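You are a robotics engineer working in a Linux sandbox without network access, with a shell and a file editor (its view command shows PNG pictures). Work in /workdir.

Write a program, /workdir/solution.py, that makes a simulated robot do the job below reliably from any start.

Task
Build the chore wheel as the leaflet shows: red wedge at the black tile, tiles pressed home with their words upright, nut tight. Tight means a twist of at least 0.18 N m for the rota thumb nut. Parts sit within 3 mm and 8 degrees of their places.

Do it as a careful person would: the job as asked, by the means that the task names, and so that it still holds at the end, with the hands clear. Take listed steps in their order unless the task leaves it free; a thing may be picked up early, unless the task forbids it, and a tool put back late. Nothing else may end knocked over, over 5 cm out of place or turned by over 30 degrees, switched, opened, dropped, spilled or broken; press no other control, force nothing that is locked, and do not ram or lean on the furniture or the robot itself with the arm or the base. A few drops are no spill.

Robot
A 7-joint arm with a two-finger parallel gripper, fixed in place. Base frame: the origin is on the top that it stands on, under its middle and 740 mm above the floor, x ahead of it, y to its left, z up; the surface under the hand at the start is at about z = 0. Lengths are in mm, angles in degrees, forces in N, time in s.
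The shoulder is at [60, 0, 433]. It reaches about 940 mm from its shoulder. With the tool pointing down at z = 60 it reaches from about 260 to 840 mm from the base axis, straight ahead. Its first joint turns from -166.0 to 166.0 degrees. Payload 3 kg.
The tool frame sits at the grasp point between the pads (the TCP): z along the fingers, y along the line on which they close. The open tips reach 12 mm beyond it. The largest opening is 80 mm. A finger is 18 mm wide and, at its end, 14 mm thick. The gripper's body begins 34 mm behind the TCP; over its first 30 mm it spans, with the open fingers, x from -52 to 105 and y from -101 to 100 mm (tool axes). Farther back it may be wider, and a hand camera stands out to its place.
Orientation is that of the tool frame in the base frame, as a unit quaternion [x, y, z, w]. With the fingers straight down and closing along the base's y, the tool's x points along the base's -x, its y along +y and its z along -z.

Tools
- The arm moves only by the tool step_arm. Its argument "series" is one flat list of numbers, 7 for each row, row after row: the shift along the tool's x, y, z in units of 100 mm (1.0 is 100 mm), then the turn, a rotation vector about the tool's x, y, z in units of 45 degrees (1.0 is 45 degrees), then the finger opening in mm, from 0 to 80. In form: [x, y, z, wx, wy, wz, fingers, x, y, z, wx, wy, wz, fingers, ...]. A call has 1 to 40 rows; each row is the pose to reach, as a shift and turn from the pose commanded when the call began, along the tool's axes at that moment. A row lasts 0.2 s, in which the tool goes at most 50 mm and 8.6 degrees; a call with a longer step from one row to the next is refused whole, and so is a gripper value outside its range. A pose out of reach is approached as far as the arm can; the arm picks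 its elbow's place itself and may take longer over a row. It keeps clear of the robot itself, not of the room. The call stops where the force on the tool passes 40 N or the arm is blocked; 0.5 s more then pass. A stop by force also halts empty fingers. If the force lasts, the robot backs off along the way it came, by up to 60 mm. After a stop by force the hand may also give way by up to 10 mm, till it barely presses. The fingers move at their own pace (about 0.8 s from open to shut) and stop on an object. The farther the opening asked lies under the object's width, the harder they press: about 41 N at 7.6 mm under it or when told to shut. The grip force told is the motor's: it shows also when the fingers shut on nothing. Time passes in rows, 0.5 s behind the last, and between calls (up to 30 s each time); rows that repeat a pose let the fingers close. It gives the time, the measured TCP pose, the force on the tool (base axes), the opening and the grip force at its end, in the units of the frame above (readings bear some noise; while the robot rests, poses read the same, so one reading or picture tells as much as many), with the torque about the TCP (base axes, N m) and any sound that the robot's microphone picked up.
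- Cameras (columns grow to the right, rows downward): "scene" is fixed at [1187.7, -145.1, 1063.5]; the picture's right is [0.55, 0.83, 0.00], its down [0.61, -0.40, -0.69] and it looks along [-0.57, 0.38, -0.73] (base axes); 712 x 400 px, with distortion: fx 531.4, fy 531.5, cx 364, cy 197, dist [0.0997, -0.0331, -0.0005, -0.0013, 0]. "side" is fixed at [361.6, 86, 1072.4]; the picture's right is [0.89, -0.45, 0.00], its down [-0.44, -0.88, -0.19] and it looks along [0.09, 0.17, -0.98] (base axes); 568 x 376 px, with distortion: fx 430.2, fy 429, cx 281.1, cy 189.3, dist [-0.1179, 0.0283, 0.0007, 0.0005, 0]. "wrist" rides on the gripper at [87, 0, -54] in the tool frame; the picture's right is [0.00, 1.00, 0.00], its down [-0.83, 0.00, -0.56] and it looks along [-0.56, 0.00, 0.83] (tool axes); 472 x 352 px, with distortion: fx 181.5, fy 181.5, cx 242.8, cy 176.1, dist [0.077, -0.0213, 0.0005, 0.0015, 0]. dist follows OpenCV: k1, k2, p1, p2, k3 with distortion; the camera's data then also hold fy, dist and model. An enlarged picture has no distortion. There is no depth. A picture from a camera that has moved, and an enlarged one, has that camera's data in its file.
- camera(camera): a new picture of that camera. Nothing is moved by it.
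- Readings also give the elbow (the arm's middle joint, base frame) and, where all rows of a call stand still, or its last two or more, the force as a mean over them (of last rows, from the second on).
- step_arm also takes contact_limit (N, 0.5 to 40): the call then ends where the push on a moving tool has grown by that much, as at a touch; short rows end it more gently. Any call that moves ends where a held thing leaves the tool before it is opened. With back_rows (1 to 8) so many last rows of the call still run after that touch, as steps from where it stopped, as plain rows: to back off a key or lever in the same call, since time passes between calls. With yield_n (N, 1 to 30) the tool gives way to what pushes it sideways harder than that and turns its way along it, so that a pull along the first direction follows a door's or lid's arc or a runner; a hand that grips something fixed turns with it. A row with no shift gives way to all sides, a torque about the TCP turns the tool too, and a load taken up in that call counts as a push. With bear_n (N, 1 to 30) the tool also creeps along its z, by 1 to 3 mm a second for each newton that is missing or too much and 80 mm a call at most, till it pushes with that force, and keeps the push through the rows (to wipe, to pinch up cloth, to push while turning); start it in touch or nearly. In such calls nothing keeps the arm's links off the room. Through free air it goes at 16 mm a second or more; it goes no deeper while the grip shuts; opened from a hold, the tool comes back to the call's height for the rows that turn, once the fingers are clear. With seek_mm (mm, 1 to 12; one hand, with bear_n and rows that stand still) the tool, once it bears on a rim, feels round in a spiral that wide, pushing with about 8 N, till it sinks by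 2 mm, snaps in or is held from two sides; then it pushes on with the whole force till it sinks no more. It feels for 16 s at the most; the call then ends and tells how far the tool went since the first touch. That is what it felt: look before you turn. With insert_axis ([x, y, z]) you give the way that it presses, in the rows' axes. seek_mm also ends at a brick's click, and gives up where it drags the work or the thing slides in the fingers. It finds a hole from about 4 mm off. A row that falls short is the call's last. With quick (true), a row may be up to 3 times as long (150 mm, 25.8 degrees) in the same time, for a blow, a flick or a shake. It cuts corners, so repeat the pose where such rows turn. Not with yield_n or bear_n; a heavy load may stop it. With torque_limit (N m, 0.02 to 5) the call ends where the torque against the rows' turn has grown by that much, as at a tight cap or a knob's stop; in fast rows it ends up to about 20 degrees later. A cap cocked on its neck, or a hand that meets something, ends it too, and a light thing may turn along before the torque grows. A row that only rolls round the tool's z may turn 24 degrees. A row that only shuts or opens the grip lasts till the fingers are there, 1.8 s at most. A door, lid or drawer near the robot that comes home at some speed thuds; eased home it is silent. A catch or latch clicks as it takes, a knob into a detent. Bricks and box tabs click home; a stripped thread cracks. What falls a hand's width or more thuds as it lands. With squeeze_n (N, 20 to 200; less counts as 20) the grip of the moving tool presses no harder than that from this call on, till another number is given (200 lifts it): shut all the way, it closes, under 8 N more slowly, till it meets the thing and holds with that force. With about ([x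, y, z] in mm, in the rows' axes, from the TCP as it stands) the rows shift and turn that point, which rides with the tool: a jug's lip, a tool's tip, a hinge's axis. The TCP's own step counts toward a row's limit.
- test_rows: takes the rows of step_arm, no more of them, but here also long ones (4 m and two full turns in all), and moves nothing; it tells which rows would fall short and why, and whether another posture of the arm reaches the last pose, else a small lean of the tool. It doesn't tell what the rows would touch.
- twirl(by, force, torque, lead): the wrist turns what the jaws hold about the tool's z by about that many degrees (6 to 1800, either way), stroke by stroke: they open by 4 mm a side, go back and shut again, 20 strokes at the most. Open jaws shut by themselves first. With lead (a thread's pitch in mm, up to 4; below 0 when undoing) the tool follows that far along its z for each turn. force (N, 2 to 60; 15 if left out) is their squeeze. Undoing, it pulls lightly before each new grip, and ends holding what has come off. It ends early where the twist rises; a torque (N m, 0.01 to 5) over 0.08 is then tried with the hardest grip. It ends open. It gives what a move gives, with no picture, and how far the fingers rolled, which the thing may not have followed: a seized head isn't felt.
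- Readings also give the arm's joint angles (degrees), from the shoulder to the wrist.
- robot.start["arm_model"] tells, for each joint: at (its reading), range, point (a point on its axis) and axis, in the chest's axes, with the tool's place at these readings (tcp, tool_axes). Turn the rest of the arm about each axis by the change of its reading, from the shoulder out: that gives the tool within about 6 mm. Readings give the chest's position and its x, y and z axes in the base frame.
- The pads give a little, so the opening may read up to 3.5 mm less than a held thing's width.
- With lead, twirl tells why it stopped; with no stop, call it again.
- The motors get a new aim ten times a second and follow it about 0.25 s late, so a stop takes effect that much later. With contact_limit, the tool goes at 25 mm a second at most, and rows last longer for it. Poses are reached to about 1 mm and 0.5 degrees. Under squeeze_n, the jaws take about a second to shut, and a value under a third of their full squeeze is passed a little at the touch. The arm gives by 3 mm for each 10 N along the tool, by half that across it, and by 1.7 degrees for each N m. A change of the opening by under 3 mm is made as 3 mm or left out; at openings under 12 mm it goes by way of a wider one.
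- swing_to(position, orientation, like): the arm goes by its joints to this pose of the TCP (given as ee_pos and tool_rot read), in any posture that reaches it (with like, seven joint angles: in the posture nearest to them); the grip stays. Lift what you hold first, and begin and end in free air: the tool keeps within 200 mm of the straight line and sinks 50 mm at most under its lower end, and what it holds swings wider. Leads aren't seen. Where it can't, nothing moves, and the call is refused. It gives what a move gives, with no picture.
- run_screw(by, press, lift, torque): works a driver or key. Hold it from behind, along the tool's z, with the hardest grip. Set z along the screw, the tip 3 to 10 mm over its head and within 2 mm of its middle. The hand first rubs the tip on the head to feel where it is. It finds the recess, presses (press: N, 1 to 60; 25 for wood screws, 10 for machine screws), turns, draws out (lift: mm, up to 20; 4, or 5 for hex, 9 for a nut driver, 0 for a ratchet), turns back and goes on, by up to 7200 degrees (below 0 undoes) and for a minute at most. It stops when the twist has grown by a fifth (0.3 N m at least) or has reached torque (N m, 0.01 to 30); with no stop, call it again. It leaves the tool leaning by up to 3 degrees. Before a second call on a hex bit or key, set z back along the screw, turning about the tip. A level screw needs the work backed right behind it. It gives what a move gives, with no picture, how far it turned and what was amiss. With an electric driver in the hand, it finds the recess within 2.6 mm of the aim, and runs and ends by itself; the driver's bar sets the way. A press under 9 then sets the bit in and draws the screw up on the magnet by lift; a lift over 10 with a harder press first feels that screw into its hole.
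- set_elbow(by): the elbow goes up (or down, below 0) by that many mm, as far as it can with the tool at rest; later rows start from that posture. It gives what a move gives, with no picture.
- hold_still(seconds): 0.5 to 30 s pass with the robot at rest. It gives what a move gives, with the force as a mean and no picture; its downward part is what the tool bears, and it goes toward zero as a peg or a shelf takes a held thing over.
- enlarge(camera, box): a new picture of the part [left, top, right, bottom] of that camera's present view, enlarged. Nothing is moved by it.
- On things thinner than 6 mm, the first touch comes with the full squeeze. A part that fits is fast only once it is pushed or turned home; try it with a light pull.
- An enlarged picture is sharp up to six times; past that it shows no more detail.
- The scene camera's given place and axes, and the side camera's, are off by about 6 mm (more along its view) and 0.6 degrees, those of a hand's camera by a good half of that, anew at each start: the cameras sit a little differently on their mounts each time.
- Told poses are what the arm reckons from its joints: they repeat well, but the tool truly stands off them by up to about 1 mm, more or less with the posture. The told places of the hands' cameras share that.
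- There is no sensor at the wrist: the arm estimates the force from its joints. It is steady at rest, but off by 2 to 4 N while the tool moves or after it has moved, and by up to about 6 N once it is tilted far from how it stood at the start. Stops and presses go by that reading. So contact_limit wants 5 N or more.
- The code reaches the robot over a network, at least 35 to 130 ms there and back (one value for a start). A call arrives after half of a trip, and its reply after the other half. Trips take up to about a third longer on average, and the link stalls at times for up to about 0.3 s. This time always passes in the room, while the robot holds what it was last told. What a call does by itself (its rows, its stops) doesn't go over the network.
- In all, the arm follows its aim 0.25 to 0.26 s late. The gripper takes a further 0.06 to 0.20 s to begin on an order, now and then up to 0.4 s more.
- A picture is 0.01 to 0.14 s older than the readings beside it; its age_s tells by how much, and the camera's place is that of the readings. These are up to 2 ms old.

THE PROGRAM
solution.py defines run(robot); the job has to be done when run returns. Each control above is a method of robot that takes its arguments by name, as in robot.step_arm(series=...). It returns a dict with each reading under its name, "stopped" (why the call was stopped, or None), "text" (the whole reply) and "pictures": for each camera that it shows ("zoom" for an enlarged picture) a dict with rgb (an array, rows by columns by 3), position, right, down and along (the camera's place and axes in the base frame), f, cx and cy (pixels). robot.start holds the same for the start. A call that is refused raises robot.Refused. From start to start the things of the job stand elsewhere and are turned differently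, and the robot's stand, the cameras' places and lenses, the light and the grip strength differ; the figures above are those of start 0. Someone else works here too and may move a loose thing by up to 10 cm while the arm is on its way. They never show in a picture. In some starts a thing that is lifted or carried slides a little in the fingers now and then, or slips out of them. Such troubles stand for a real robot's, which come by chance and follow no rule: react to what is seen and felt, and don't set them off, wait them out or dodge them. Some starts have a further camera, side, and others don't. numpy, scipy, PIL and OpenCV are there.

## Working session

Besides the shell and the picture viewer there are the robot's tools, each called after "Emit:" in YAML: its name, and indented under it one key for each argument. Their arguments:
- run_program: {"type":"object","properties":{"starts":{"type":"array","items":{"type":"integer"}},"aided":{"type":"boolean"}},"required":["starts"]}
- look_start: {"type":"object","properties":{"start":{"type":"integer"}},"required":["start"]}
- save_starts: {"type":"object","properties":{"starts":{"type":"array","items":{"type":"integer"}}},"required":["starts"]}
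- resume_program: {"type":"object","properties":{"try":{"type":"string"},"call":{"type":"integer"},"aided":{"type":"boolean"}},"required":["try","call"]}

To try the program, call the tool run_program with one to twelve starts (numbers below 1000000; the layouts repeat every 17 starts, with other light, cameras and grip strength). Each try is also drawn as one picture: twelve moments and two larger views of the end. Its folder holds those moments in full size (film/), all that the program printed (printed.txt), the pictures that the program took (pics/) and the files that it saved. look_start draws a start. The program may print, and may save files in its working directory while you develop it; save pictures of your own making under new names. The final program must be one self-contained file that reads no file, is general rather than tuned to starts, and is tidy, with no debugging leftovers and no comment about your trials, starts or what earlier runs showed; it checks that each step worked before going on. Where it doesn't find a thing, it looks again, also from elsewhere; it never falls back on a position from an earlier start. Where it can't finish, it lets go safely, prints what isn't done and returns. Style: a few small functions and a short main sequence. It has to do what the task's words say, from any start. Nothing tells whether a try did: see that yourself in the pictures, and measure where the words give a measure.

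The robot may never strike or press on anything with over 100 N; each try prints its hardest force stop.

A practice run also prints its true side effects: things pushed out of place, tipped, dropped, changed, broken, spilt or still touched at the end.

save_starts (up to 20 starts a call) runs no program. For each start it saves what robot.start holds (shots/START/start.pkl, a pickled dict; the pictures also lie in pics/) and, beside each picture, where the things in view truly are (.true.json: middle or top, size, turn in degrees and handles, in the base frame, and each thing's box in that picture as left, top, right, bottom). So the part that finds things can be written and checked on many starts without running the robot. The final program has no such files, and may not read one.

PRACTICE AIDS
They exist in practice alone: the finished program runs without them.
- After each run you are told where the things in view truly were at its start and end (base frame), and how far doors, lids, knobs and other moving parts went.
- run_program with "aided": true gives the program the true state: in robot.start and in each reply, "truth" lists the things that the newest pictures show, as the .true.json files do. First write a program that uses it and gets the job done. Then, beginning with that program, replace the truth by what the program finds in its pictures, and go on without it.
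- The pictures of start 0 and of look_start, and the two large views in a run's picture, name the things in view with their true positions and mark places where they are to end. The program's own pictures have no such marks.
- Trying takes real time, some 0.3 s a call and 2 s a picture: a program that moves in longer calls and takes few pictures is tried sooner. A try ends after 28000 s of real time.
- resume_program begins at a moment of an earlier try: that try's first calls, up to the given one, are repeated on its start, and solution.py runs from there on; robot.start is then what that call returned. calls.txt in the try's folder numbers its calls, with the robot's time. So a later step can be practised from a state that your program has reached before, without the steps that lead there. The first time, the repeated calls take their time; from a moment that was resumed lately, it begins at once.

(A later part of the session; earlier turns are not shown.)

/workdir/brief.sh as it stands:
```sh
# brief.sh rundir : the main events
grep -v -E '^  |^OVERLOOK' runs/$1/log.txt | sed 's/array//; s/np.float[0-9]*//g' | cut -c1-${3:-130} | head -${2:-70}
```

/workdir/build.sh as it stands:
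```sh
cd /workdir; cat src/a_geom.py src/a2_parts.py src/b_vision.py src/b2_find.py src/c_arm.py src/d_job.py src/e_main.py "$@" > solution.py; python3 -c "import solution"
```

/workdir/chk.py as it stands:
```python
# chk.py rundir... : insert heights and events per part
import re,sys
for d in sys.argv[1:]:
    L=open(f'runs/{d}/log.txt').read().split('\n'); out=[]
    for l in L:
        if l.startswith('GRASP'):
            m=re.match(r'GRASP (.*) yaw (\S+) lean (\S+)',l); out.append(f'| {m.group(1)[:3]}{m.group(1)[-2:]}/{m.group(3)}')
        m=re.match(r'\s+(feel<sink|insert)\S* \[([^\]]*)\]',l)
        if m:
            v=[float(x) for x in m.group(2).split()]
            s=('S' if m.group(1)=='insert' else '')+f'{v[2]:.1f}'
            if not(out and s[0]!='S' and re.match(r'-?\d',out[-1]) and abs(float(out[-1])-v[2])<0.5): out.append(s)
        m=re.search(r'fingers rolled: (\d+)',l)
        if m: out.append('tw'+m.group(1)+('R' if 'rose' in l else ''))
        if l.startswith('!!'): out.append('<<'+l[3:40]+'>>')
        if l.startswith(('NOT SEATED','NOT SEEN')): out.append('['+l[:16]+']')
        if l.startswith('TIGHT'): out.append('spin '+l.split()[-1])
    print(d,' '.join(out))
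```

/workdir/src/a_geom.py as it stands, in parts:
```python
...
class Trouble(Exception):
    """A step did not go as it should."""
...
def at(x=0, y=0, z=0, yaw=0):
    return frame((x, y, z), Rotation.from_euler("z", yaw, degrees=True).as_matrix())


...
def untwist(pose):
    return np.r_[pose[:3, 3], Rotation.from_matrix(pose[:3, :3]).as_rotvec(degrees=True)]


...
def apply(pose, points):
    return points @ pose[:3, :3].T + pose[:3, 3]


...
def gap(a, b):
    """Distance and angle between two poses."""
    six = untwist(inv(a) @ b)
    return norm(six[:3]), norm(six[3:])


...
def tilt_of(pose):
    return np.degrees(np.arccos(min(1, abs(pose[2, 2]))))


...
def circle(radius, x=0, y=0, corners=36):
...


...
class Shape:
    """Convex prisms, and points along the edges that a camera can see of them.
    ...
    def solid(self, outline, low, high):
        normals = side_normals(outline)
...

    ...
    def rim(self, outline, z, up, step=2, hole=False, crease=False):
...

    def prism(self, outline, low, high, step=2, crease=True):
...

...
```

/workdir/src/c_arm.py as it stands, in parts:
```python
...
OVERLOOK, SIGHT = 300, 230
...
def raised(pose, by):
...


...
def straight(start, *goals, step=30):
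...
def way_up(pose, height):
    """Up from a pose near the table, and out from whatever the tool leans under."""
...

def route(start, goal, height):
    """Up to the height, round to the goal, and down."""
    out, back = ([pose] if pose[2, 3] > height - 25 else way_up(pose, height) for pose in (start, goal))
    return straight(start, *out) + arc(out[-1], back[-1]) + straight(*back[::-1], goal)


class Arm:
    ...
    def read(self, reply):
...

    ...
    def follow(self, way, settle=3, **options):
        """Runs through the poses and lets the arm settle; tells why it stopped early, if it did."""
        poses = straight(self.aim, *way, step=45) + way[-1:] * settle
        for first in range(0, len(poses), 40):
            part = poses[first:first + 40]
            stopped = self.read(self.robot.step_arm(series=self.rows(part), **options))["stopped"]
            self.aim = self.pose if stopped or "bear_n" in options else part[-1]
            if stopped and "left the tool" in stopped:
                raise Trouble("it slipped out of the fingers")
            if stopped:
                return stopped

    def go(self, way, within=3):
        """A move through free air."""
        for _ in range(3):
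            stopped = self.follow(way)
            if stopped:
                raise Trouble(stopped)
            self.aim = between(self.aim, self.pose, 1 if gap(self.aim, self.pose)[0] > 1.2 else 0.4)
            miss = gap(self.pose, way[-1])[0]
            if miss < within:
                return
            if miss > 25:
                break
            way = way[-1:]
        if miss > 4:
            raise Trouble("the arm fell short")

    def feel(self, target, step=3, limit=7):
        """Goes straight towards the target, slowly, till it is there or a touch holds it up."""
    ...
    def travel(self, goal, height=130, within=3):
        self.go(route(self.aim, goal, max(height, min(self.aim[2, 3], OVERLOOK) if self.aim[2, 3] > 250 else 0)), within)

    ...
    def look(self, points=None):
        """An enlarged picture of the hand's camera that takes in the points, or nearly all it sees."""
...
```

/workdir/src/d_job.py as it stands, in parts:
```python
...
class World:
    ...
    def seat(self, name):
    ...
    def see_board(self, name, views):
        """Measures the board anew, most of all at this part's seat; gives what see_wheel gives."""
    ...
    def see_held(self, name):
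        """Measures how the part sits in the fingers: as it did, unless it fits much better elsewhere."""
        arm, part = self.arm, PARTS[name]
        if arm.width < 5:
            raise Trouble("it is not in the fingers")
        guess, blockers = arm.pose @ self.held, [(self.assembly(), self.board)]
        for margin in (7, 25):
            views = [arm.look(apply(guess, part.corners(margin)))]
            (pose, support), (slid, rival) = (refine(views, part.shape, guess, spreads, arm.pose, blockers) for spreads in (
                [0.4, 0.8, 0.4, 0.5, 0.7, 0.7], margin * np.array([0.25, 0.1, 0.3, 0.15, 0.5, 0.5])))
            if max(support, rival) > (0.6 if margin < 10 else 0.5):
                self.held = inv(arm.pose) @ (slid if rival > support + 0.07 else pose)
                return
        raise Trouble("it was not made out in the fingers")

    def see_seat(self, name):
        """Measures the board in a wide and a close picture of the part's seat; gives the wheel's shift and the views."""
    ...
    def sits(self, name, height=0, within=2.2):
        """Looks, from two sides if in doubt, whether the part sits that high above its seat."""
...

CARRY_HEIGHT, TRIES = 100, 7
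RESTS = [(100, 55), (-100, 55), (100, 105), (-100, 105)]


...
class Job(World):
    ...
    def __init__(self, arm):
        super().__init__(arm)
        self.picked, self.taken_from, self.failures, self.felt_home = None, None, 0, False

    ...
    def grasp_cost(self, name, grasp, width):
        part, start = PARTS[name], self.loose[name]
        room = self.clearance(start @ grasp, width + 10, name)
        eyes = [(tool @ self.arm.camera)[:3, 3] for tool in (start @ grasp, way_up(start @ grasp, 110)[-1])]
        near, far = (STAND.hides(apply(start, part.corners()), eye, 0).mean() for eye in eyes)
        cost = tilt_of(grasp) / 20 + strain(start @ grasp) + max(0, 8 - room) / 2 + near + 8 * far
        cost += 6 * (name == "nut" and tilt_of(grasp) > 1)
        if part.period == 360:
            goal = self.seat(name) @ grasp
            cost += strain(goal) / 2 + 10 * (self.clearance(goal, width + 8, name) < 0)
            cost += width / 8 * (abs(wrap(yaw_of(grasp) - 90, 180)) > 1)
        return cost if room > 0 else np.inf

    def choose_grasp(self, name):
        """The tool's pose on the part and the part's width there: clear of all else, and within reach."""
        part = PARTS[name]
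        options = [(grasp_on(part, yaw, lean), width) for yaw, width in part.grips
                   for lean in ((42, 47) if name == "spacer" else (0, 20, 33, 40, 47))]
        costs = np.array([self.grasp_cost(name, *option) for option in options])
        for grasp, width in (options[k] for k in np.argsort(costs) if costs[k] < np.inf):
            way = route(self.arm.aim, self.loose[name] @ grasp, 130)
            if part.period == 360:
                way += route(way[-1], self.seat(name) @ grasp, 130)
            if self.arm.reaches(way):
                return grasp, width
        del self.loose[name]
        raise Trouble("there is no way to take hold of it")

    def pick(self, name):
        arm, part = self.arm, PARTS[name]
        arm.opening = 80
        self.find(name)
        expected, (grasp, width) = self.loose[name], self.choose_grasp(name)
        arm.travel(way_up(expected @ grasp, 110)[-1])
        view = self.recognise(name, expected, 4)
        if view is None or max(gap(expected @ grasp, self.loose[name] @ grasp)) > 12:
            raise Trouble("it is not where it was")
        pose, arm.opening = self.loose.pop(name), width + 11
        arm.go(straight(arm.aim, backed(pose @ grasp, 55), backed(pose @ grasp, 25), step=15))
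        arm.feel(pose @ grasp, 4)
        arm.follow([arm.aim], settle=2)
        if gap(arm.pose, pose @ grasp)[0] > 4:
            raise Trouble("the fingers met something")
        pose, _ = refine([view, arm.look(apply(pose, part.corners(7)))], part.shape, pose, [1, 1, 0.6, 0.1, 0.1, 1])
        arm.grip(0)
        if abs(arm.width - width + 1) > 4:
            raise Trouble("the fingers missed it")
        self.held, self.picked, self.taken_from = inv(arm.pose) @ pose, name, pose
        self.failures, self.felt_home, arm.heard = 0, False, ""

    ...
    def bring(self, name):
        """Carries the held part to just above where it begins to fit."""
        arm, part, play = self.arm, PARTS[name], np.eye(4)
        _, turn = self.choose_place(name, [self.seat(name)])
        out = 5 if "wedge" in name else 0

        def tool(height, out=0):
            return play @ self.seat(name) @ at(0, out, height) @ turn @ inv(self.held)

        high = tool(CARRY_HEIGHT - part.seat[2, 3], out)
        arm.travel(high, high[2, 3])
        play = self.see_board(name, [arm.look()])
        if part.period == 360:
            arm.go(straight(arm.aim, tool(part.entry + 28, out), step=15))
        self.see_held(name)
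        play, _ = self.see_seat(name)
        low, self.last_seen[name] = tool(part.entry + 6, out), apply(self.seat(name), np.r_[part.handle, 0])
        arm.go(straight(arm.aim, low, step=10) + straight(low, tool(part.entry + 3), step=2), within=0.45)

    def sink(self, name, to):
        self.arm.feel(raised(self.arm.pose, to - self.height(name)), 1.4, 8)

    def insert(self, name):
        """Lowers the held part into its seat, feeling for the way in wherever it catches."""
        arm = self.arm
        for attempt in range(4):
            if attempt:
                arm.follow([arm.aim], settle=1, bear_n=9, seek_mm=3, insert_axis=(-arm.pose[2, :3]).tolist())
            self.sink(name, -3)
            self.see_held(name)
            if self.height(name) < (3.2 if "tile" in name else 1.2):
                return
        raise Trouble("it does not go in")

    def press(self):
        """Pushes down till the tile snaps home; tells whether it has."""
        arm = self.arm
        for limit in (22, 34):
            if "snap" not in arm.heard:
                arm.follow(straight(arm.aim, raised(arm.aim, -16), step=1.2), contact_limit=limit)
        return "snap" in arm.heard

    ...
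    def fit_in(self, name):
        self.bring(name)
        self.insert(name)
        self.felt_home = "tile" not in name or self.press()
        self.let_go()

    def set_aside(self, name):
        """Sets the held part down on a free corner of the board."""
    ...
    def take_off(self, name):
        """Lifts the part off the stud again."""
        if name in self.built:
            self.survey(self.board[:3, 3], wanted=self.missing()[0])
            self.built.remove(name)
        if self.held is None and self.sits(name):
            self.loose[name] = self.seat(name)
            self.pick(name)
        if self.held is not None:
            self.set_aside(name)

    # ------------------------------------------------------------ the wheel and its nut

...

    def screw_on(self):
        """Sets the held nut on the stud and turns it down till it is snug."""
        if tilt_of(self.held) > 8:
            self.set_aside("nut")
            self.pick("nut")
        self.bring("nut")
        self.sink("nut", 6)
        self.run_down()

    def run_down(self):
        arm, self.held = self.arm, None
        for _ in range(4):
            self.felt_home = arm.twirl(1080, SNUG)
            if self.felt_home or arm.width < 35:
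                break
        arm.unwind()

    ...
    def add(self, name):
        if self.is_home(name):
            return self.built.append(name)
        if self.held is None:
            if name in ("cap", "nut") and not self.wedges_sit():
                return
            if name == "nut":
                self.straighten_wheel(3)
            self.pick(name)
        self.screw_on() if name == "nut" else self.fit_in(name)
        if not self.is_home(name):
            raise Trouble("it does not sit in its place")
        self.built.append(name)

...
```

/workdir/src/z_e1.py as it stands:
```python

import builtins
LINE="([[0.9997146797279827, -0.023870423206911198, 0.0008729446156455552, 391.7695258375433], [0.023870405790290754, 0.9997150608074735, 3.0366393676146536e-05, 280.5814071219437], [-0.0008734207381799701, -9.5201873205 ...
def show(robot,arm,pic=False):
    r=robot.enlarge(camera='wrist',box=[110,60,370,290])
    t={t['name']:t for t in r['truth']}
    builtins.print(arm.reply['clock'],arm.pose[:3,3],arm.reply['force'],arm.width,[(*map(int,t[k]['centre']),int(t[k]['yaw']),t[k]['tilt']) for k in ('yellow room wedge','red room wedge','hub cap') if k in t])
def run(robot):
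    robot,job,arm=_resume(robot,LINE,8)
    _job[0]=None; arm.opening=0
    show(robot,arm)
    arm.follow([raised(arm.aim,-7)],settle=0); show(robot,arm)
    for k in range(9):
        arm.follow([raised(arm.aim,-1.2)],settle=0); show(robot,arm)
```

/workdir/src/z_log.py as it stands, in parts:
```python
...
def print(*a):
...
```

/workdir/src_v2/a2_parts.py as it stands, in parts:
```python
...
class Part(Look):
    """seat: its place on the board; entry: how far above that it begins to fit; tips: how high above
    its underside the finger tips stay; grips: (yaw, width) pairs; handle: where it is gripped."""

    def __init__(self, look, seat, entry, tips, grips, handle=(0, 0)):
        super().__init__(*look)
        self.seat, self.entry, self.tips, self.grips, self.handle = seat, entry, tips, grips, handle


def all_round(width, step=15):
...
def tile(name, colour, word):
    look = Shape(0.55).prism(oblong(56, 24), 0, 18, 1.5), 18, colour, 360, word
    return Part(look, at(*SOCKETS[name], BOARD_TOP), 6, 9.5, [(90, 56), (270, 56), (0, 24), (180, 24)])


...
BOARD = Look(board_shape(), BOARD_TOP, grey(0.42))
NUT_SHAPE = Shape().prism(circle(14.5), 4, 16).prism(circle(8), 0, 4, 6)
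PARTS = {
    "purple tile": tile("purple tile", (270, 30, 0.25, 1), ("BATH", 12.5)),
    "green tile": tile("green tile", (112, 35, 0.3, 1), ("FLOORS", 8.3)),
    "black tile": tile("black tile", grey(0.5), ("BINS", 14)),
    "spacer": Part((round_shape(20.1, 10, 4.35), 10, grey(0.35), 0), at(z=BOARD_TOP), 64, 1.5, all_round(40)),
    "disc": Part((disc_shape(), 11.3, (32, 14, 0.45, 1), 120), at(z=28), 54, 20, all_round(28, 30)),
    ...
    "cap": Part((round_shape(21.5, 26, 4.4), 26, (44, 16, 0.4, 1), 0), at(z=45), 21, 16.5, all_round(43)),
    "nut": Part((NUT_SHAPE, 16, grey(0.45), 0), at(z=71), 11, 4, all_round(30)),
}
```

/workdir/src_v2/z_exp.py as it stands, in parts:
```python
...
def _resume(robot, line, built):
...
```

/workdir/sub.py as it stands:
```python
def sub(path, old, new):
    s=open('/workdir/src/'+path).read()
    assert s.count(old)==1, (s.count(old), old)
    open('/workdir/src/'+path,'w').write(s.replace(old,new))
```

```bash
cd /workdir && python3 - <<'E'
from sub import sub
D='d_job.py'; C='c_arm.py'
sub('a2_parts.py','NUT_SHAPE = Shape().prism(circle(14.5), 4, 16).prism(circle(8), 0, 4, 6)',
 'NUT_SHAPE = Shape().rim(circle(14), 16, 1, crease=True).solid(circle(14), 5, 16)\nNUT_SHAPE.prism(circle(14.6), 5, 15.3, crease=False).prism(circle(8), 0, 5, 6)')
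sub(C,'''def route(start, goal, height):
    """Up to the height, round to the goal, and down."""
''','''def route(start, goal, height=130):
    """Up to the height, or along at a high start's height, round to the goal, and down."""
    height = max(height, min(start[2, 3], OVERLOOK) if start[2, 3] > 250 else 0)
''')
sub(C,'''        self.go(route(self.aim, goal, max(height, min(self.aim[2, 3], OVERLOOK) if self.aim[2, 3] > 250 else 0)), within)''',
 '''        self.go(route(self.aim, goal, height), within)''')
sub(C,'''            self.aim = self.pose if stopped or "bear_n" in options else part[-1]
            if stopped and "left the tool" in stopped:
                raise Trouble("it slipped out of the fingers")
            if stopped:
                return stopped
''','''            short = "out of reach" in self.reply["text"]
            self.aim = self.pose if stopped or short or "bear_n" in options else part[-1]
            if stopped and "left the tool" in stopped:
                raise Trouble("it slipped out of the fingers")
            if stopped or short:
                return stopped
''')
sub(C,'''            if miss > 25:
                break
            way = way[-1:]
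''','''            way = way[np.argmin([sum(gap(self.pose, pose)) for pose in way]) + 2:] or way[-1:]
''')
sub(D,'''            way = route(self.arm.aim, self.loose[name] @ grasp, 130)
            if part.period == 360:
                way += route(way[-1], self.seat(name) @ grasp, 130)
''','''            way = route(self.arm.aim, self.loose[name] @ grasp)
            if part.period == 360:
                way += route(way[-1], self.seat(name) @ grasp)
''')
sub(D,'''        cost += 6 * (name == "nut" and tilt_of(grasp) > 1)
''','''        cost += 6 * (name in HELD_UPRIGHT and tilt_of(grasp) > 1)
        cost += sum(2 for tool in self.tried if max(gap(tool, start @ grasp)) < 18)
''')
sub(D,'''CARRY_HEIGHT, TRIES = 100, 7
''','''CARRY_HEIGHT, TRIES = 100, 7
HELD_UPRIGHT = "cap", "nut"
''')
sub(D,'''        self.picked, self.taken_from, self.failures, self.felt_home = None, None, 0, False''',
'''        self.picked, self.taken_from, self.felt_home = None, None, False
        self.tried, self.failures = [], 0''')
sub(D,'''        arm.travel(way_up(expected @ grasp, 110)[-1])
''','''        self.tried.append(expected @ grasp)
        arm.travel(way_up(expected @ grasp, 110)[-1])
''')
sub(D,'''        self.failures, self.felt_home, arm.heard = 0, False, ""''','''        self.tried, self.failures, self.felt_home, arm.heard = [], 0, False, ""''')
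sub(D,'''        if tilt_of(self.held) > 8:
            self.set_aside("nut")
            self.pick("nut")
''','')
sub(D,'''            self.pick(name)
        self.screw_on() if''','''            self.pick(name)
        if name in HELD_UPRIGHT and tilt_of(self.held) > 8:
            self.set_aside(name)
            self.pick(name)
        self.screw_on() if''')
sub(D,'self.sink(name, -3)','self.sink(name, -1.8)')
sub(D,'bear_n=9','bear_n=8')
line=open('/workdir/runs/034_start59/state.txt').read().split('\n')[8][6:]
open('/workdir/src/z_e1.py','w').write('''
import builtins
LINE=%r
def rel(job): return untwist(inv(job.seat('nut'))@job.arm.pose@job.held)
def run(robot):
    robot,job,arm=_resume(robot,LINE,9)
    for n in job.built: job.last_seen[n]=apply(job.seat(n),np.r_[PARTS[n].handle,0])
    arm.opening=80
    job.pick('nut'); job.set_aside('nut'); job.pick('nut'); builtins.print('held',job.held[:3,3])
    job.bring('nut'); builtins.print('held',job.held[:3,3]); top=arm.aim
    for dx,dy in ((0,0),(1,0),(2,0),(3,0),(-1,0),(-2,0),(-3,0),(0,1.5),(0,-1.5),(0,0)):
        arm.go([at(dx,dy)@top],within=0.45); job.sink('nut',6); builtins.print(dx,dy,rel(job)[:3],arm.reply['force']); arm.go([raised(arm.aim,top[2,3]-arm.aim[2,3])])
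    arm.go([at(2.7,0)@top],within=0.45); job.sink('nut',6); builtins.print(rel(job)[:3])
    arm.follow([arm.aim], settle=1, bear_n=8, seek_mm=3, insert_axis=(-arm.pose[2, :3]).tolist()); builtins.print(rel(job)[:3],arm.reply['text'].split(chr(10))[-2:])
    job.see_held('nut'); builtins.print(rel(job))
    job.run_down(); builtins.print(job.sits('nut'))
'''%line)
E
sh build.sh src/z_log.py src/z_exp.py src/z_e1.py; grep -E 'SEATED cap' runs/034_start59/log.txt; awk '$2>418 && $2<432' runs/034_start59/calls.txt
```

```text
SEATED cap spin 0.3 t 431.0
265 424.7 s step_arm
266 425.9 s step_arm
267 426.0 s enlarge
268 427.3 s step_arm
269 428.1 s step_arm
270 429.7 s step_arm
271 431.0 s step_arm
272 431.1 s enlarge
273 431.2 s enlarge
274 431.8 s enlarge
275 431.9 s enlarge
```

Emit:
resume_program:
  try: "034_start59"
  call: 273

```text
start 59: the program ran to its end; ended at 745 s after 103 calls; force stops 0; side effects: none; picture: runs/037_start59/film.png
truly, at the start (base frame, mm): rota board middle [326.0, 316.0, 41.0], turned 2.0 degrees; nylon spacer middle [123.0, 238.0, 9.0], turned 180.0 degrees; rota disc middle [55.0, 365.0, 23.0], turned 0.0 degrees; hub cap middle [-13.0, 238.0, 17.0], turned -180.0 degrees; red room wedge middle [598.0, 231.0, 17.0], turned 6.0 degrees; yellow room wedge middle [580.0, 392.0, 17.0], turned 6.0 degrees; blue room wedge middle [589.0, 311.0, 17.0], turned 6.0 degrees; rota thumb nut middle [55.0, 238.0, 12.0], turned -180.0 degrees; black bins tile middle [708.0, 237.0, 13.0], turned 96.0 degrees; green floors tile middle [689.0, 408.0, 13.0], turned 96.0 degrees; purple bath tile middle [698.0, 323.0, 13.0], turned 96.0 degrees
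truly, at the end (base frame, mm): rota board middle [328.0, 309.0, 41.0], turned 3.0 degrees; nylon spacer middle [329.0, 290.0, 23.0], turned 108.0 degrees; rota disc middle [329.0, 289.0, 47.0], turned 3.0 degrees; hub cap middle [328.0, 290.0, 58.0], turned 124.0 degrees; red room wedge middle [327.0, 329.0, 46.0], turned 3.0 degrees; yellow room wedge middle [364.0, 271.0, 46.0], turned -117.0 degrees; blue room wedge middle [295.0, 268.0, 46.0], turned 123.0 degrees; rota thumb nut middle [329.0, 289.0, 79.0], turned 86.0 degrees; black bins tile middle [324.0, 386.0, 27.0], turned 3.0 degrees; green floors tile middle [426.0, 224.0, 27.0], turned 2.0 degrees; purple bath tile middle [238.0, 215.0, 27.0], turned 3.0 degrees; grey disc tray middle [55.0, 320.0, 6.0], turned 0.0 degrees; chore wheel leaflet middle [366.0, 608.0, 133.0], turned 0.0 degrees; grey piece tray middle [629.0, 315.0, 6.0], turned 6.0 degrees; blue network plug middle [668.0, 497.0, 7.0], turned -157.0 degrees
432.3 80.0 0.1
held [-0.06  0.23 16.52]
held [-0.04  0.36 16.58]
0 0 [ 0.03 -0.71  7.46] [-3.5, -4.5, 3.9]
1 0 [ 0.31 -1.25  7.36] [-3.0, -0.8, 0.5]
2 0 [ 2.45 -0.66 11.06] [-1.1, -1.4, 0.3]
3 0 [ 3.43 -0.76 11.16] [-2.1, -2.5, -1.3]
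-1 0 [-0.97 -0.34 11.06] [-0.1, -1.5, -0.5]
-2 0 [-2.27 -0.73 10.86] [-0.8, -2.0, -0.6]
-3 0 [-2.92 -0.82 10.86] [0.2, -1.8, -1.7]
0 1.5 [ 0.28  0.68 10.56] [0.2, -0.4, -1.7]
0 -1.5 [ 0.03 -2.57  7.16] [-1.1, -3.9, 3.4]
0 0 [ 0.17 -0.77 10.86] [-1.4, -2.1, 0.1]
[ 2.9  -0.95 10.66]
[-1.34 -2.46  6.96] ['chest axes: [[1.0, 0.0, 0.0], [0.0, 1.0, 0.0], [0.0, 0.0, 1.0]]', 'stopped in row 2: it sank and bears again, or is held from two sides; the commanded pose is now the measured one']
[ -1.5   -2.6    7.07   0.91   0.11 -90.25]
True
```

```bash
cd /workdir && python3 - <<'E'
from sub import sub
D='d_job.py'; P='a2_parts.py'
sub(P,'''    its underside the finger tips stay; grips: (yaw, width) pairs; handle: where it is gripped."""

    def __init__(self, look, seat, entry, tips, grips, handle=(0, 0)):
        super().__init__(*look)
        self.seat, self.entry, self.tips, self.grips, self.handle = seat, entry, tips, grips, handle
''','''    its underside the finger tips stay; grips: (yaw, width) pairs; handle: where it is gripped;
    rest: how far above its seat it stops till it is pressed or screwed home."""

    def __init__(self, look, seat, entry, tips, grips, handle=(0, 0), rest=0):
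        super().__init__(*look)
        self.seat, self.entry, self.tips, self.grips, self.handle, self.rest = seat, entry, tips, grips, handle, rest
''')
sub(P,'(0, 24), (180, 24)])','(0, 24), (180, 24)], rest=2)')
sub(P,'11, 4, all_round(30)),','11, 4, all_round(30), rest=7.6),')
old=open('src/d_job.py').read()
i=old.index('    def sink(self'); j=old.index('    def press(self')
sub(D,old[i:j],'''    def insert(self, name):
        """Lowers the held part as far as it goes freely, feeling for the way in wherever it catches."""
        arm, rest = self.arm, PARTS[name].rest
        for attempt in range(4):
            if attempt:
                arm.follow([arm.aim], settle=1, bear_n=8, seek_mm=3, insert_axis=(-arm.pose[2, :3]).tolist())
            arm.feel(raised(arm.pose, rest - 1.8 - self.height(name)), 1.4, 8)
            self.see_held(name)
            if self.height(name) < rest + 1.2:
                return
        raise Trouble("it does not go in")

''')
sub(D,'''        self.insert(name)
        self.felt_home = "tile"''','''        self.insert(name)
        if name == "nut":
            return self.run_down()
        self.felt_home = "tile"''')
old=open('src/d_job.py').read()
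i=old.index('    def screw_on(self'); j=old.index('        arm, self.held = self.arm, None')
sub(D,old[i:j],'''    def run_down(self):
        """Turns the nut down the stud till it is snug."""
''')
sub(D,'self.screw_on() if name == "nut" else self.fit_in(name)','self.fit_in(name)')
sub(D,'''        play, _ = self.see_seat(name)
''','''        shift, _ = self.see_seat(name)
        play = play if name == "nut" else shift
''')
sub(D,'''        play = self.see_board(name, [arm.look()])
''','''        self.see_board(name, [arm.look()])
''')
s=open('chk.py').read().replace('feel<sink|insert','feel<insert|insert').replace("if l.startswith(('NOT SEATED','NOT SEEN')): out.append('['+l[:16]+']')","if l.startswith('NOT SEATED'): out.append('['+l[:16]+']')\n        if l.startswith('NOT SEEN'): out.append('?')")
open('chk.py','w').write(s)
E
sed -n '/    def bring/,/    def insert/p' src/d_job.py; sh build.sh src/z_log.py
```

```text
    def bring(self, name):
        """Carries the held part to just above where it begins to fit."""
        arm, part, play = self.arm, PARTS[name], np.eye(4)
        _, turn = self.choose_place(name, [self.seat(name)])
        out = 5 if "wedge" in name else 0

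        def tool(height, out=0):
            return play @ self.seat(name) @ at(0, out, height) @ turn @ inv(self.held)

        high = tool(CARRY_HEIGHT - part.seat[2, 3], out)
        arm.travel(high, high[2, 3])
        self.see_board(name, [arm.look()])
        if part.period == 360:
            arm.go(straight(arm.aim, tool(part.entry + 28, out), step=15))
        self.see_held(name)
        shift, _ = self.see_seat(name)
        play = play if name == "nut" else shift
        low, self.last_seen[name] = tool(part.entry + 6, out), apply(self.seat(name), np.r_[part.handle, 0])
        arm.go(straight(arm.aim, low, step=10) + straight(low, tool(part.entry + 3), step=2), within=0.45)

    def insert(self, name):
```

```bash
cd /workdir && python3 - <<'E'
from sub import sub
D='d_job.py'
sub(D,'arm, part, play = self.arm, PARTS[name], np.eye(4)','arm, part = self.arm, PARTS[name]')
sub(D,'return play @ self.seat(name) @ at(0, out, height)','return self.seat(name) @ at(0, out, height)')
sub(D,'''        shift, _ = self.see_seat(name)
        play = play if name == "nut" else shift
        low, self.last_seen[name] = tool(part.entry + 6, out), apply(self.seat(name), np.r_[part.handle, 0])
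        arm.go(straight(arm.aim, low, step=10) + straight(low, tool(part.entry + 3), step=2), within=0.45)
''','''        play, _ = self.see_seat(name)
        low, lowest = (np.eye(4) if name == "nut" else play) @ [tool(part.entry + 6, out), tool(part.entry + 3)]
        self.last_seen[name] = apply(self.seat(name), np.r_[part.handle, 0])
        arm.go(straight(arm.aim, low, step=10) + straight(low, lowest, step=2), within=0.45)
''')
E
sh build.sh src/z_log.py
```

```text
(no output)
```

Emit:
run_program:
  starts: [60,61,62,64,65,69]

```text
start 60: the program ran to its end; ended at 407 s after 307 calls; force stops 0; side effects: none; picture: runs/038_start60/film.png
truly, at the start (base frame, mm): rota board middle [279.0, 314.0, 41.0], turned 2.0 degrees; nylon spacer middle [73.0, 238.0, 9.0], turned 180.0 degrees; rota disc middle [5.0, 365.0, 23.0], turned 0.0 degrees; hub cap middle [-63.0, 238.0, 17.0], turned 180.0 degrees; red room wedge middle [532.0, 236.0, 17.0], turned -4.0 degrees; yellow room wedge middle [544.0, 397.0, 17.0], turned -4.0 degrees; blue room wedge middle [538.0, 317.0, 17.0], turned -4.0 degrees; rota thumb nut middle [5.0, 238.0, 12.0], turned 180.0 degrees; black bins tile middle [641.0, 222.0, 13.0], turned 86.0 degrees; green floors tile middle [654.0, 394.0, 13.0], turned 86.0 degrees; purple bath tile middle [648.0, 308.0, 13.0], turned 86.0 degrees; grey piece tray middle [578.0, 313.0, 6.0], turned -4.0 degrees; red network plug middle [746.0, 381.0, 7.0], turned -32.0 degrees
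truly, at the end (base frame, mm): rota board middle [261.0, 258.0, 41.0], turned 1.0 degrees; nylon spacer middle [73.0, 238.0, 9.0], turned 180.0 degrees; rota disc middle [5.0, 365.0, 23.0], turned 0.0 degrees; hub cap middle [-63.0, 238.0, 17.0], turned 180.0 degrees; red room wedge middle [532.0, 236.0, 17.0], turned -4.0 degrees; yellow room wedge middle [544.0, 397.0, 17.0], turned -4.0 degrees; blue room wedge middle [538.0, 317.0, 17.0], turned -4.0 degrees; rota thumb nut middle [5.0, 238.0, 12.0], turned 180.0 degrees; black bins tile middle [641.0, 222.0, 13.0], turned 86.0 degrees; green floors tile middle [654.0, 394.0, 13.0], turned 86.0 degrees; purple bath tile middle [648.0, 313.0, 13.0], turned 85.0 degrees; grey piece tray middle [578.0, 313.0, 6.0], turned -4.0 degrees; red network plug middle [746.0, 381.0, 7.0], turned -32.0 degrees; red network plug middle [786.0, 381.0, 7.0], turned -59.0 degrees; blue network plug middle [618.0, 496.0, 7.0], turned -157.0 degrees; blue network plug middle [658.0, 496.0, 7.0], turned 29.0 degrees
setting up - the board was not made out
purple tile - it was not made out in the fingers
purple tile - there is no way to its place
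purple tile - it was not made out in the fingers
purple tile - the board was not found
purple tile - it was not made out in the fingers
purple tile - the board was not found
purple tile - it was not made out in the fingers
Not done (gave up): purple tile, green tile, black tile, spacer, disc, blue wedge, yellow wedge, red wedge, cap, nut

start 61: the program ran to its end; ended at 819 s after 399 calls; force stops 0; side effects: none; picture: runs/038_start61/film.png
truly, at the start (base frame, mm): rota board middle [390.0, 320.0, 41.0], turned 0.0 degrees; nylon spacer middle [173.0, 238.0, 9.0], turned 180.0 degrees; rota disc middle [105.0, 365.0, 23.0], turned 0.0 degrees; hub cap middle [37.0, 238.0, 17.0], turned -180.0 degrees; red room wedge middle [629.0, 238.0, 17.0], turned 1.0 degrees; yellow room wedge middle [626.0, 400.0, 17.0], turned 1.0 degrees; blue room wedge middle [628.0, 319.0, 17.0], turned 1.0 degrees; rota thumb nut middle [105.0, 238.0, 12.0], turned -180.0 degrees; black bins tile middle [739.0, 235.0, 13.0], turned 91.0 degrees; green floors tile middle [736.0, 407.0, 13.0], turned 91.0 degrees; purple bath tile middle [738.0, 321.0, 13.0], turned 91.0 degrees; grey piece tray middle [668.0, 320.0, 6.0], turned 1.0 degrees
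truly, at the end (base frame, mm): rota board middle [390.0, 255.0, 41.0], turned -4.0 degrees; nylon spacer middle [389.0, 235.0, 23.0], turned 133.0 degrees; rota disc middle [389.0, 235.0, 47.0], turned -3.0 degrees; hub cap middle [388.0, 235.0, 58.0], turned 161.0 degrees; red room wedge middle [391.0, 275.0, 46.0], turned -3.0 degrees; yellow room wedge middle [423.0, 213.0, 46.0], turned -123.0 degrees; blue room wedge middle [353.0, 217.0, 46.0], turned 117.0 degrees; rota thumb nut middle [389.0, 235.0, 79.0], turned 103.0 degrees; black bins tile middle [395.0, 332.0, 27.0], turned -4.0 degrees; green floors tile middle [478.0, 159.0, 27.0], turned -4.0 degrees; purple bath tile middle [290.0, 171.0, 27.0], turned -4.0 degrees; grey piece tray middle [668.0, 320.0, 6.0], turned 1.0 degrees; grey disc tray middle [105.0, 320.0, 6.0], turned 0.0 degrees; chore wheel leaflet middle [374.0, 600.0, 133.0], turned -5.0 degrees; blue network plug middle [718.0, 497.0, 7.0], turned -157.0 degrees
setting up - the board was not made out
disc - it slipped out of the fingers
The chore wheel is built and its nut is tight.

start 62: the program ran to its end; ended at 707 s after 355 calls; force stops 0; side effects: none; picture: runs/038_start62/film.png
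truly, at the start (base frame, mm): rota board middle [394.0, 323.0, 41.0], turned -5.0 degrees; nylon spacer middle [173.0, 238.0, 9.0], turned 180.0 degrees; rota disc middle [105.0, 365.0, 23.0], turned 0.0 degrees; hub cap middle [37.0, 238.0, 17.0], turned 180.0 degrees; red room wedge middle [646.0, 237.0, 17.0], turned 3.0 degrees; yellow room wedge middle [639.0, 399.0, 17.0], turned 3.0 degrees; blue room wedge middle [642.0, 318.0, 17.0], turned 3.0 degrees; rota thumb nut middle [105.0, 238.0, 12.0], turned 180.0 degrees; black bins tile middle [756.0, 237.0, 13.0], turned 93.0 degrees; green floors tile middle [748.0, 408.0, 13.0], turned 93.0 degrees; purple bath tile middle [752.0, 322.0, 13.0], turned 93.0 degrees; grey disc tray middle [105.0, 320.0, 6.0], turned 0.0 degrees; chore wheel leaflet middle [353.0, 593.0, 133.0], turned 3.0 degrees; green t-shirt middle [21.0, 588.0, 46.0], its own corners (two of the hem, then the upper outer ends) [[64.0, 687.0, 2.0], [46.0, 655.0, 2.0], [-18.0, 686.0, 31.0], [-4.0, 685.0, 4.0]], the middle of its top edge [0.0, 530.0, 79.0], 12% lying open
truly, at the end (base frame, mm): rota board middle [392.0, 323.0, 41.0], turned -5.0 degrees; nylon spacer middle [391.0, 303.0, 23.0], turned 145.0 degrees; rota disc middle [390.0, 303.0, 47.0], turned -5.0 degrees; hub cap middle [391.0, 303.0, 58.0], turned 85.0 degrees; red room wedge middle [392.0, 343.0, 46.0], turned -5.0 degrees; yellow room wedge middle [423.0, 280.0, 46.0], turned -125.0 degrees; blue room wedge middle [354.0, 286.0, 46.0], turned 115.0 degrees; rota thumb nut middle [390.0, 303.0, 79.0], turned 88.0 degrees; black bins tile middle [399.0, 400.0, 27.0], turned -5.0 degrees; green floors tile middle [478.0, 225.0, 27.0], turned -5.0 degrees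; purple bath tile middle [290.0, 242.0, 27.0], turned -5.0 degrees; chore wheel leaflet middle [353.0, 593.0, 133.0], turned 3.0 degrees; grey disc tray middle [105.0, 320.0, 6.0], turned 0.0 degrees; grey piece tray middle [682.0, 319.0, 6.0], turned 3.0 degrees; blue network plug middle [718.0, 496.0, 7.0], turned -157.0 degrees; blue network plug middle [758.0, 496.0, 7.0], turned 29.0 degrees
The chore wheel is built and its nut is tight.

start 64: the program ran to its end; ended at 765 s after 383 calls; force stops 0; side effects: none; picture: runs/038_start64/film.png
truly, at the start (base frame, mm): rota board middle [292.0, 293.0, 41.0], turned 8.0 degrees; nylon spacer middle [74.0, 242.0, 9.0], turned -177.0 degrees; rota disc middle [-2.0, 365.0, 23.0], turned 3.0 degrees; hub cap middle [-62.0, 234.0, 17.0], turned -177.0 degrees; red room wedge middle [535.0, 239.0, 17.0], turned 0.0 degrees; yellow room wedge middle [535.0, 401.0, 17.0], turned 0.0 degrees; blue room wedge middle [535.0, 320.0, 17.0], turned 0.0 degrees; rota thumb nut middle [6.0, 238.0, 12.0], turned -177.0 degrees; black bins tile middle [645.0, 234.0, 13.0], turned 90.0 degrees; green floors tile middle [645.0, 406.0, 13.0], turned 90.0 degrees; purple bath tile middle [645.0, 320.0, 13.0], turned 90.0 degrees; grey piece tray middle [575.0, 320.0, 6.0], turned 0.0 degrees; chore wheel leaflet middle [269.0, 590.0, 133.0], turned 5.0 degrees
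truly, at the end (base frame, mm): rota board middle [292.0, 292.0, 41.0], turned 8.0 degrees; rota disc middle [295.0, 272.0, 47.0], turned 127.0 degrees; hub cap middle [296.0, 272.0, 58.0], turned 143.0 degrees; red room wedge middle [290.0, 311.0, 46.0], turned 7.0 degrees; yellow room wedge middle [332.0, 256.0, 46.0], turned -113.0 degrees; blue room wedge middle [264.0, 248.0, 46.0], turned 127.0 degrees; rota thumb nut middle [295.0, 272.0, 79.0], turned 88.0 degrees; black bins tile middle [282.0, 368.0, 27.0], turned 8.0 degrees; green floors tile middle [398.0, 215.0, 27.0], turned 8.0 degrees; purple bath tile middle [211.0, 190.0, 27.0], turned 8.0 degrees; chore wheel leaflet middle [269.0, 590.0, 133.0], turned 5.0 degrees; grey piece tray middle [575.0, 320.0, 6.0], turned 0.0 degrees; grey disc tray middle [1.0, 320.0, 6.0], turned 3.0 degrees; blue network plug middle [618.0, 497.0, 7.0], turned -157.0 degrees
cap - there is no way to take hold of it
The chore wheel is built and its nut is tight.

start 65: the program ran to its end; ended at 881 s after 453 calls; force stops 0; side effects: none; picture: runs/038_start65/film.png
truly, at the start (base frame, mm): rota board middle [377.0, 357.0, 41.0], turned 1.0 degrees; nylon spacer middle [173.0, 238.0, 9.0], turned 180.0 degrees; rota disc middle [105.0, 365.0, 23.0], turned 0.0 degrees; hub cap middle [37.0, 238.0, 17.0], turned -180.0 degrees; red room wedge middle [615.0, 231.0, 17.0], turned -6.0 degrees; yellow room wedge middle [633.0, 392.0, 17.0], turned -6.0 degrees; blue room wedge middle [624.0, 312.0, 17.0], turned -6.0 degrees; rota thumb nut middle [105.0, 238.0, 12.0], turned -180.0 degrees; black bins tile middle [724.0, 213.0, 13.0], turned 84.0 degrees; green floors tile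 middle [743.0, 384.0, 13.0], turned 84.0 degrees; purple bath tile middle [733.0, 299.0, 13.0], turned 84.0 degrees; chore wheel leaflet middle [372.0, 611.0, 133.0], turned 2.0 degrees; grey piece tray middle [664.0, 307.0, 6.0], turned -6.0 degrees; grey disc tray middle [105.0, 320.0, 6.0], turned 0.0 degrees; blue network plug middle [718.0, 497.0, 7.0], turned -157.0 degrees
truly, at the end (base frame, mm): rota board middle [376.0, 355.0, 41.0], turned 1.0 degrees; nylon spacer middle [377.0, 335.0, 23.0], turned 135.0 degrees; rota disc middle [376.0, 335.0, 47.0], turned 1.0 degrees; hub cap middle [377.0, 336.0, 58.0], turned 75.0 degrees; red room wedge middle [375.0, 376.0, 46.0], turned 2.0 degrees; yellow room wedge middle [411.0, 316.0, 46.0], turned -119.0 degrees; blue room wedge middle [341.0, 314.0, 46.0], turned 121.0 degrees; rota thumb nut middle [377.0, 335.0, 79.0], turned 94.0 degrees; black bins tile middle [375.0, 432.0, 27.0], turned 1.0 degrees; green floors tile middle [472.0, 267.0, 27.0], turned 1.0 degrees; purple bath tile middle [284.0, 263.0, 27.0], turned 1.0 degrees; chore wheel leaflet middle [372.0, 611.0, 133.0], turned 2.0 degrees; grey disc tray middle [105.0, 320.0, 6.0], turned 0.0 degrees; grey piece tray middle [664.0, 307.0, 6.0], turned -6.0 degrees; blue network plug middle [718.0, 497.0, 7.0], turned -157.0 degrees; blue network plug middle [758.0, 497.0, 7.0], turned 29.0 degrees
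purple tile - it slipped out of the fingers
green tile - the fingers met something
cap - it slipped out of the fingers
nut - it slipped out of the fingers
The chore wheel is built and its nut is tight.

start 69: the program ran to its end; ended at 841 s after 429 calls; force stops 0; side effects: none; picture: runs/038_start69/film.png
truly, at the start (base frame, mm): rota board middle [303.0, 305.0, 41.0], turned 1.0 degrees; nylon spacer middle [76.0, 242.0, 9.0], turned -179.0 degrees; rota disc middle [6.0, 368.0, 23.0], turned 1.0 degrees; hub cap middle [-60.0, 239.0, 17.0], turned -179.0 degrees; red room wedge middle [535.0, 239.0, 17.0], turned 0.0 degrees; yellow room wedge middle [535.0, 401.0, 17.0], turned 0.0 degrees; blue room wedge middle [535.0, 320.0, 17.0], turned 0.0 degrees; rota thumb nut middle [8.0, 241.0, 12.0], turned -179.0 degrees; black bins tile middle [645.0, 234.0, 13.0], turned 90.0 degrees; green floors tile middle [645.0, 406.0, 13.0], turned 90.0 degrees; purple bath tile middle [645.0, 320.0, 13.0], turned 90.0 degrees; chore wheel leaflet middle [352.0, 612.0, 133.0], turned 2.0 degrees; grey disc tray middle [7.0, 323.0, 6.0], turned 1.0 degrees; hulled strawberry middle [450.0, 790.0, 187.0], turned 180.0 degrees
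truly, at the end (base frame, mm): rota board middle [299.0, 305.0, 41.0], turned 0.0 degrees; nylon spacer middle [299.0, 285.0, 23.0], turned 106.0 degrees; rota disc middle [299.0, 285.0, 47.0], turned 120.0 degrees; hub cap middle [299.0, 284.0, 58.0], turned 114.0 degrees; red room wedge middle [299.0, 325.0, 46.0], turned 1.0 degrees; yellow room wedge middle [334.0, 265.0, 46.0], turned -119.0 degrees; blue room wedge middle [264.0, 265.0, 46.0], turned 121.0 degrees; rota thumb nut middle [299.0, 285.0, 79.0], turned 75.0 degrees; black bins tile middle [299.0, 382.0, 27.0], turned 0.0 degrees; green floors tile middle [393.0, 215.0, 27.0], turned 0.0 degrees; purple bath tile middle [205.0, 215.0, 27.0], turned 0.0 degrees; grey piece tray middle [575.0, 320.0, 6.0], turned 0.0 degrees; chore wheel leaflet middle [352.0, 612.0, 133.0], turned 2.0 degrees; grey disc tray middle [7.0, 323.0, 6.0], turned 1.0 degrees; blue network plug middle [618.0, 497.0, 7.0], turned -157.0 degrees; blue network plug middle [658.0, 497.0, 7.0], turned 29.0 degrees
cap - there is no way to take hold of it
cap - it slipped out of the fingers
The chore wheel is built and its nut is tight.
```

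```bash
cd /workdir; python3 chk.py 038_start61 038_start62 038_start64 038_start65 038_start69; grep -v -E '^    ' runs/038_start60/log.txt | sed 's/array//; s/np.float[0-9]*//g' | grep -v -E 'recognise<survey' | cut -c1-130 | head -40
```

```text
038_start61 <<setting up - the board was not made o>> | purle/0 2.0 | grele/20 1.9 | blale/0 1.0 | spaer/42 49.4 S-0.1 -0.1 | dissc/0 <<disc - it slipped out of the fingers>> | dissc/0 39.1 S-0.1 -0.1 | bluge/0 0.7 | yelge/0 0.2 | redge/0 0.6 | capap/47 | capap/0 10.5 2.9 1.3 S0.2 -0.0 | nutut/47 | nutut/0 7.2 tw1060 tw900 tw207R tw1R spin 0.8 <<The chore wheel is built and its nut >>
038_start62 | purle/0 4.9 2.1 | grele/20 3.6 1.4 | blale/0 1.5 | spaer/42 11.4 -0.1 | dissc/0 2.3 0.0 | bluge/0 0.4 | yelge/0 -0.1 | redge/0 -0.3 | capap/47 | capap/0 0.3 | nutut/47 | nutut/0 7.1 tw1040 tw900 tw208R tw16R spin 0.5 <<The chore wheel is built and its nut >>
038_start64 | purle/20 4.7 1.6 | grele/0 1.2 | blale/0 1.4 | spaer/47 12.2 0.1 | dissc/20 39.2 S-0.0 -0.0 | bluge/0 -0.1 | yelge/0 0.2 | redge/0 0.3 <<cap - there is no way to take hold of>> | capap/40 | capap/0 1.3 S-0.3 -0.3 | nutut/47 | nutut/0 7.0 tw1050 tw900 tw184R tw120 tw1R spin -0.5 <<The chore wheel is built and its nut >>
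038_start65 | purle/0 <<purple tile - it slipped out of the f>> | purle/0 2.2 | grele/0 <<green tile - the fingers met somethin>> | grele/20 4.8 S0.1 0.1 | blale/0 1.7 | spaer/42 12.1 0.3 | dissc/0 39.4 S-0.3 -0.3 | bluge/0 4.7 1.0 | yelge/0 0.0 | redge/0 0.1 | capap/40 | capap/0 <<cap - it slipped out of the fingers>> [NOT SEATED cap s] | capap/0 19.8 1.3 S0.1 -0.0 | nutut/47 | nutut/0 <<nut - it slipped out of the fingers>> | nutut/0 7.1 tw1040 tw900 tw208R tw16R spin 0.2 <<The chore wheel is built and its nut >>
038_start69 | purle/20 1.4 | grele/0 1.5 | blale/0 5.3 S1.5 1.3 | spaer/47 11.9 0.1 | dissc/20 39.2 S-0.5 -0.5 | bluge/0 3.8 S-1.0 -1.0 | yelge/0 4.4 3.9 S-1.0 -1.0 | redge/0 0.0 <<cap - there is no way to take hold of>> | capap/33 <<cap - it slipped out of the fingers>> | capap/33 | capap/0 0.4 | nutut/47 | nutut/0 10.6 7.0 tw1050 tw900 tw209R tw17R spin 0.2 <<The chore wheel is built and its nut >>
  [1] board_spots<find_board<set_up [-1.3   2.12 -1.47 -0.23  0.03  1.57] 0.85
  [2] board_spots<find_board<set_up [ 2.62  0.25 -2.55  0.03 -0.01 -0.36] 0.38
  [3] board_spots<find_board<set_up [ 3.19 -4.12  1.47 -0.12  0.16 -1.53] 0.44
  [4] board_spots<find_board<set_up [ 2.36 -0.7  -1.6   0.05 -0.16  0.21] 0.37
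OVERLOOK [274.7  290.12  -0.  ] True t 11.2
  [5] find_board<set_up [-0.51  0.35 -2.62  0.12  0.13  2.01] 0.81
BOARD [276.7  292.97   0.  ] 2.0141486663340293 spin 0
!! setting up - the board was not made out
OVERLOOK [276.7  292.97   0.  ] True t 49.0
  [6] find_board<set_up [-0.27 -0.18 -2.68  0.07  0.23  1.79] 0.81
BOARD [268.93 245.29   0.  ] 1.7866380108572524 spin 0
CALIB [272.05 245.04   0.02] 1.7456491767810685 [ 85.31   0.51 -56.46]
OVERLOOK [  1.87 246.81   0.  ] True t 85.0
SEEN disc (([  5.14, 365.08,   3.79]), (-0.1), (0.0), (1.0))
SEEN spacer (([ 72.88, 238.06,   3.53]), (-0.7), (0.0), (1.0))
SEEN cap (([-63.11, 238.21,   3.62]), (-0.0), (0.0), (1.0))
SEEN nut (([  4.83, 238.8 ,   4.4 ]), (-1.5), (0.0), (1.0))
OVERLOOK [541.62 263.26  -0.  ] True t 100.8
SEEN purple tile (([648.44, 307.68,   3.86]), (85.7), (0.1), (0.84))
SEEN green tile (([654.96, 393.58,   3.92]), (85.7), (0.1), (0.85))
SEEN blue wedge (([538.23, 312.16,   3.64]), (-4.3), (0.0), (1.0))
SEEN yellow wedge (([544.38, 393.21,   3.51]), (-4.2), (0.0), (1.0))
SEEN red wedge (([532.14, 231.21,   4.08]), (-4.4), (0.0), (1.0))
SEEN black tile (([642.21, 221.78,   3.42]), (85.5), (0.0), (0.86))
GRASP purple tile yaw 0 lean 20 24 [664.    27.6   27.48  85.69] t 100.8
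  [17] recognise<pick [-0.5   0.92  0.84  0.   -0.05 -0.12] 0.95
SEEN purple tile (([647.49, 307.27,   4.7 ]), (85.6), (0.1), (0.82))
  [18] pick [-0.    0.01  0.33 -0.01 -0.09  0.02] 0.94
  [19] see_board<bring<fit_in [ 2.32 -0.03 -0.1  -0.07 -0.02  0.29] 0.89
  [20] see_held<bring<fit_in [-0.49  0.16  0.5  -0.04  0.03  0.13] 0.88
  [21] see_held<bring<fit_in [-1.6   0.16  0.72 -0.05  0.67  0.16] 0.89
  [22] see_board<see_seat<bring [-1.18 -0.2   0.47 -0.04 -0.05 -0.08] 0.94
  [23] see_held<insert<fit_in [ 0. -0.  0. -0. -0. -0.] 0
  [24] see_held<insert<fit_in [ 0. -0.  0. -0. -0. -0.] 0
  [25] see_held<insert<fit_in [ 0. -0.  0. -0. -0. -0.] 0
  [26] see_held<insert<fit_in [ 0. -0.  0. -0. -0. -0.] 0
!! purple tile - it was not made out in the fingers
OVERLOOK [272.95 245.11   0.  ] True t 153.4
  [27] find_board<recover [ 1.77  3.52  0.15  0.03  0.07 -1.15] 0.76
BOARD [264.93 240.7    0.37] 1.8542050746822936 spin 0
```

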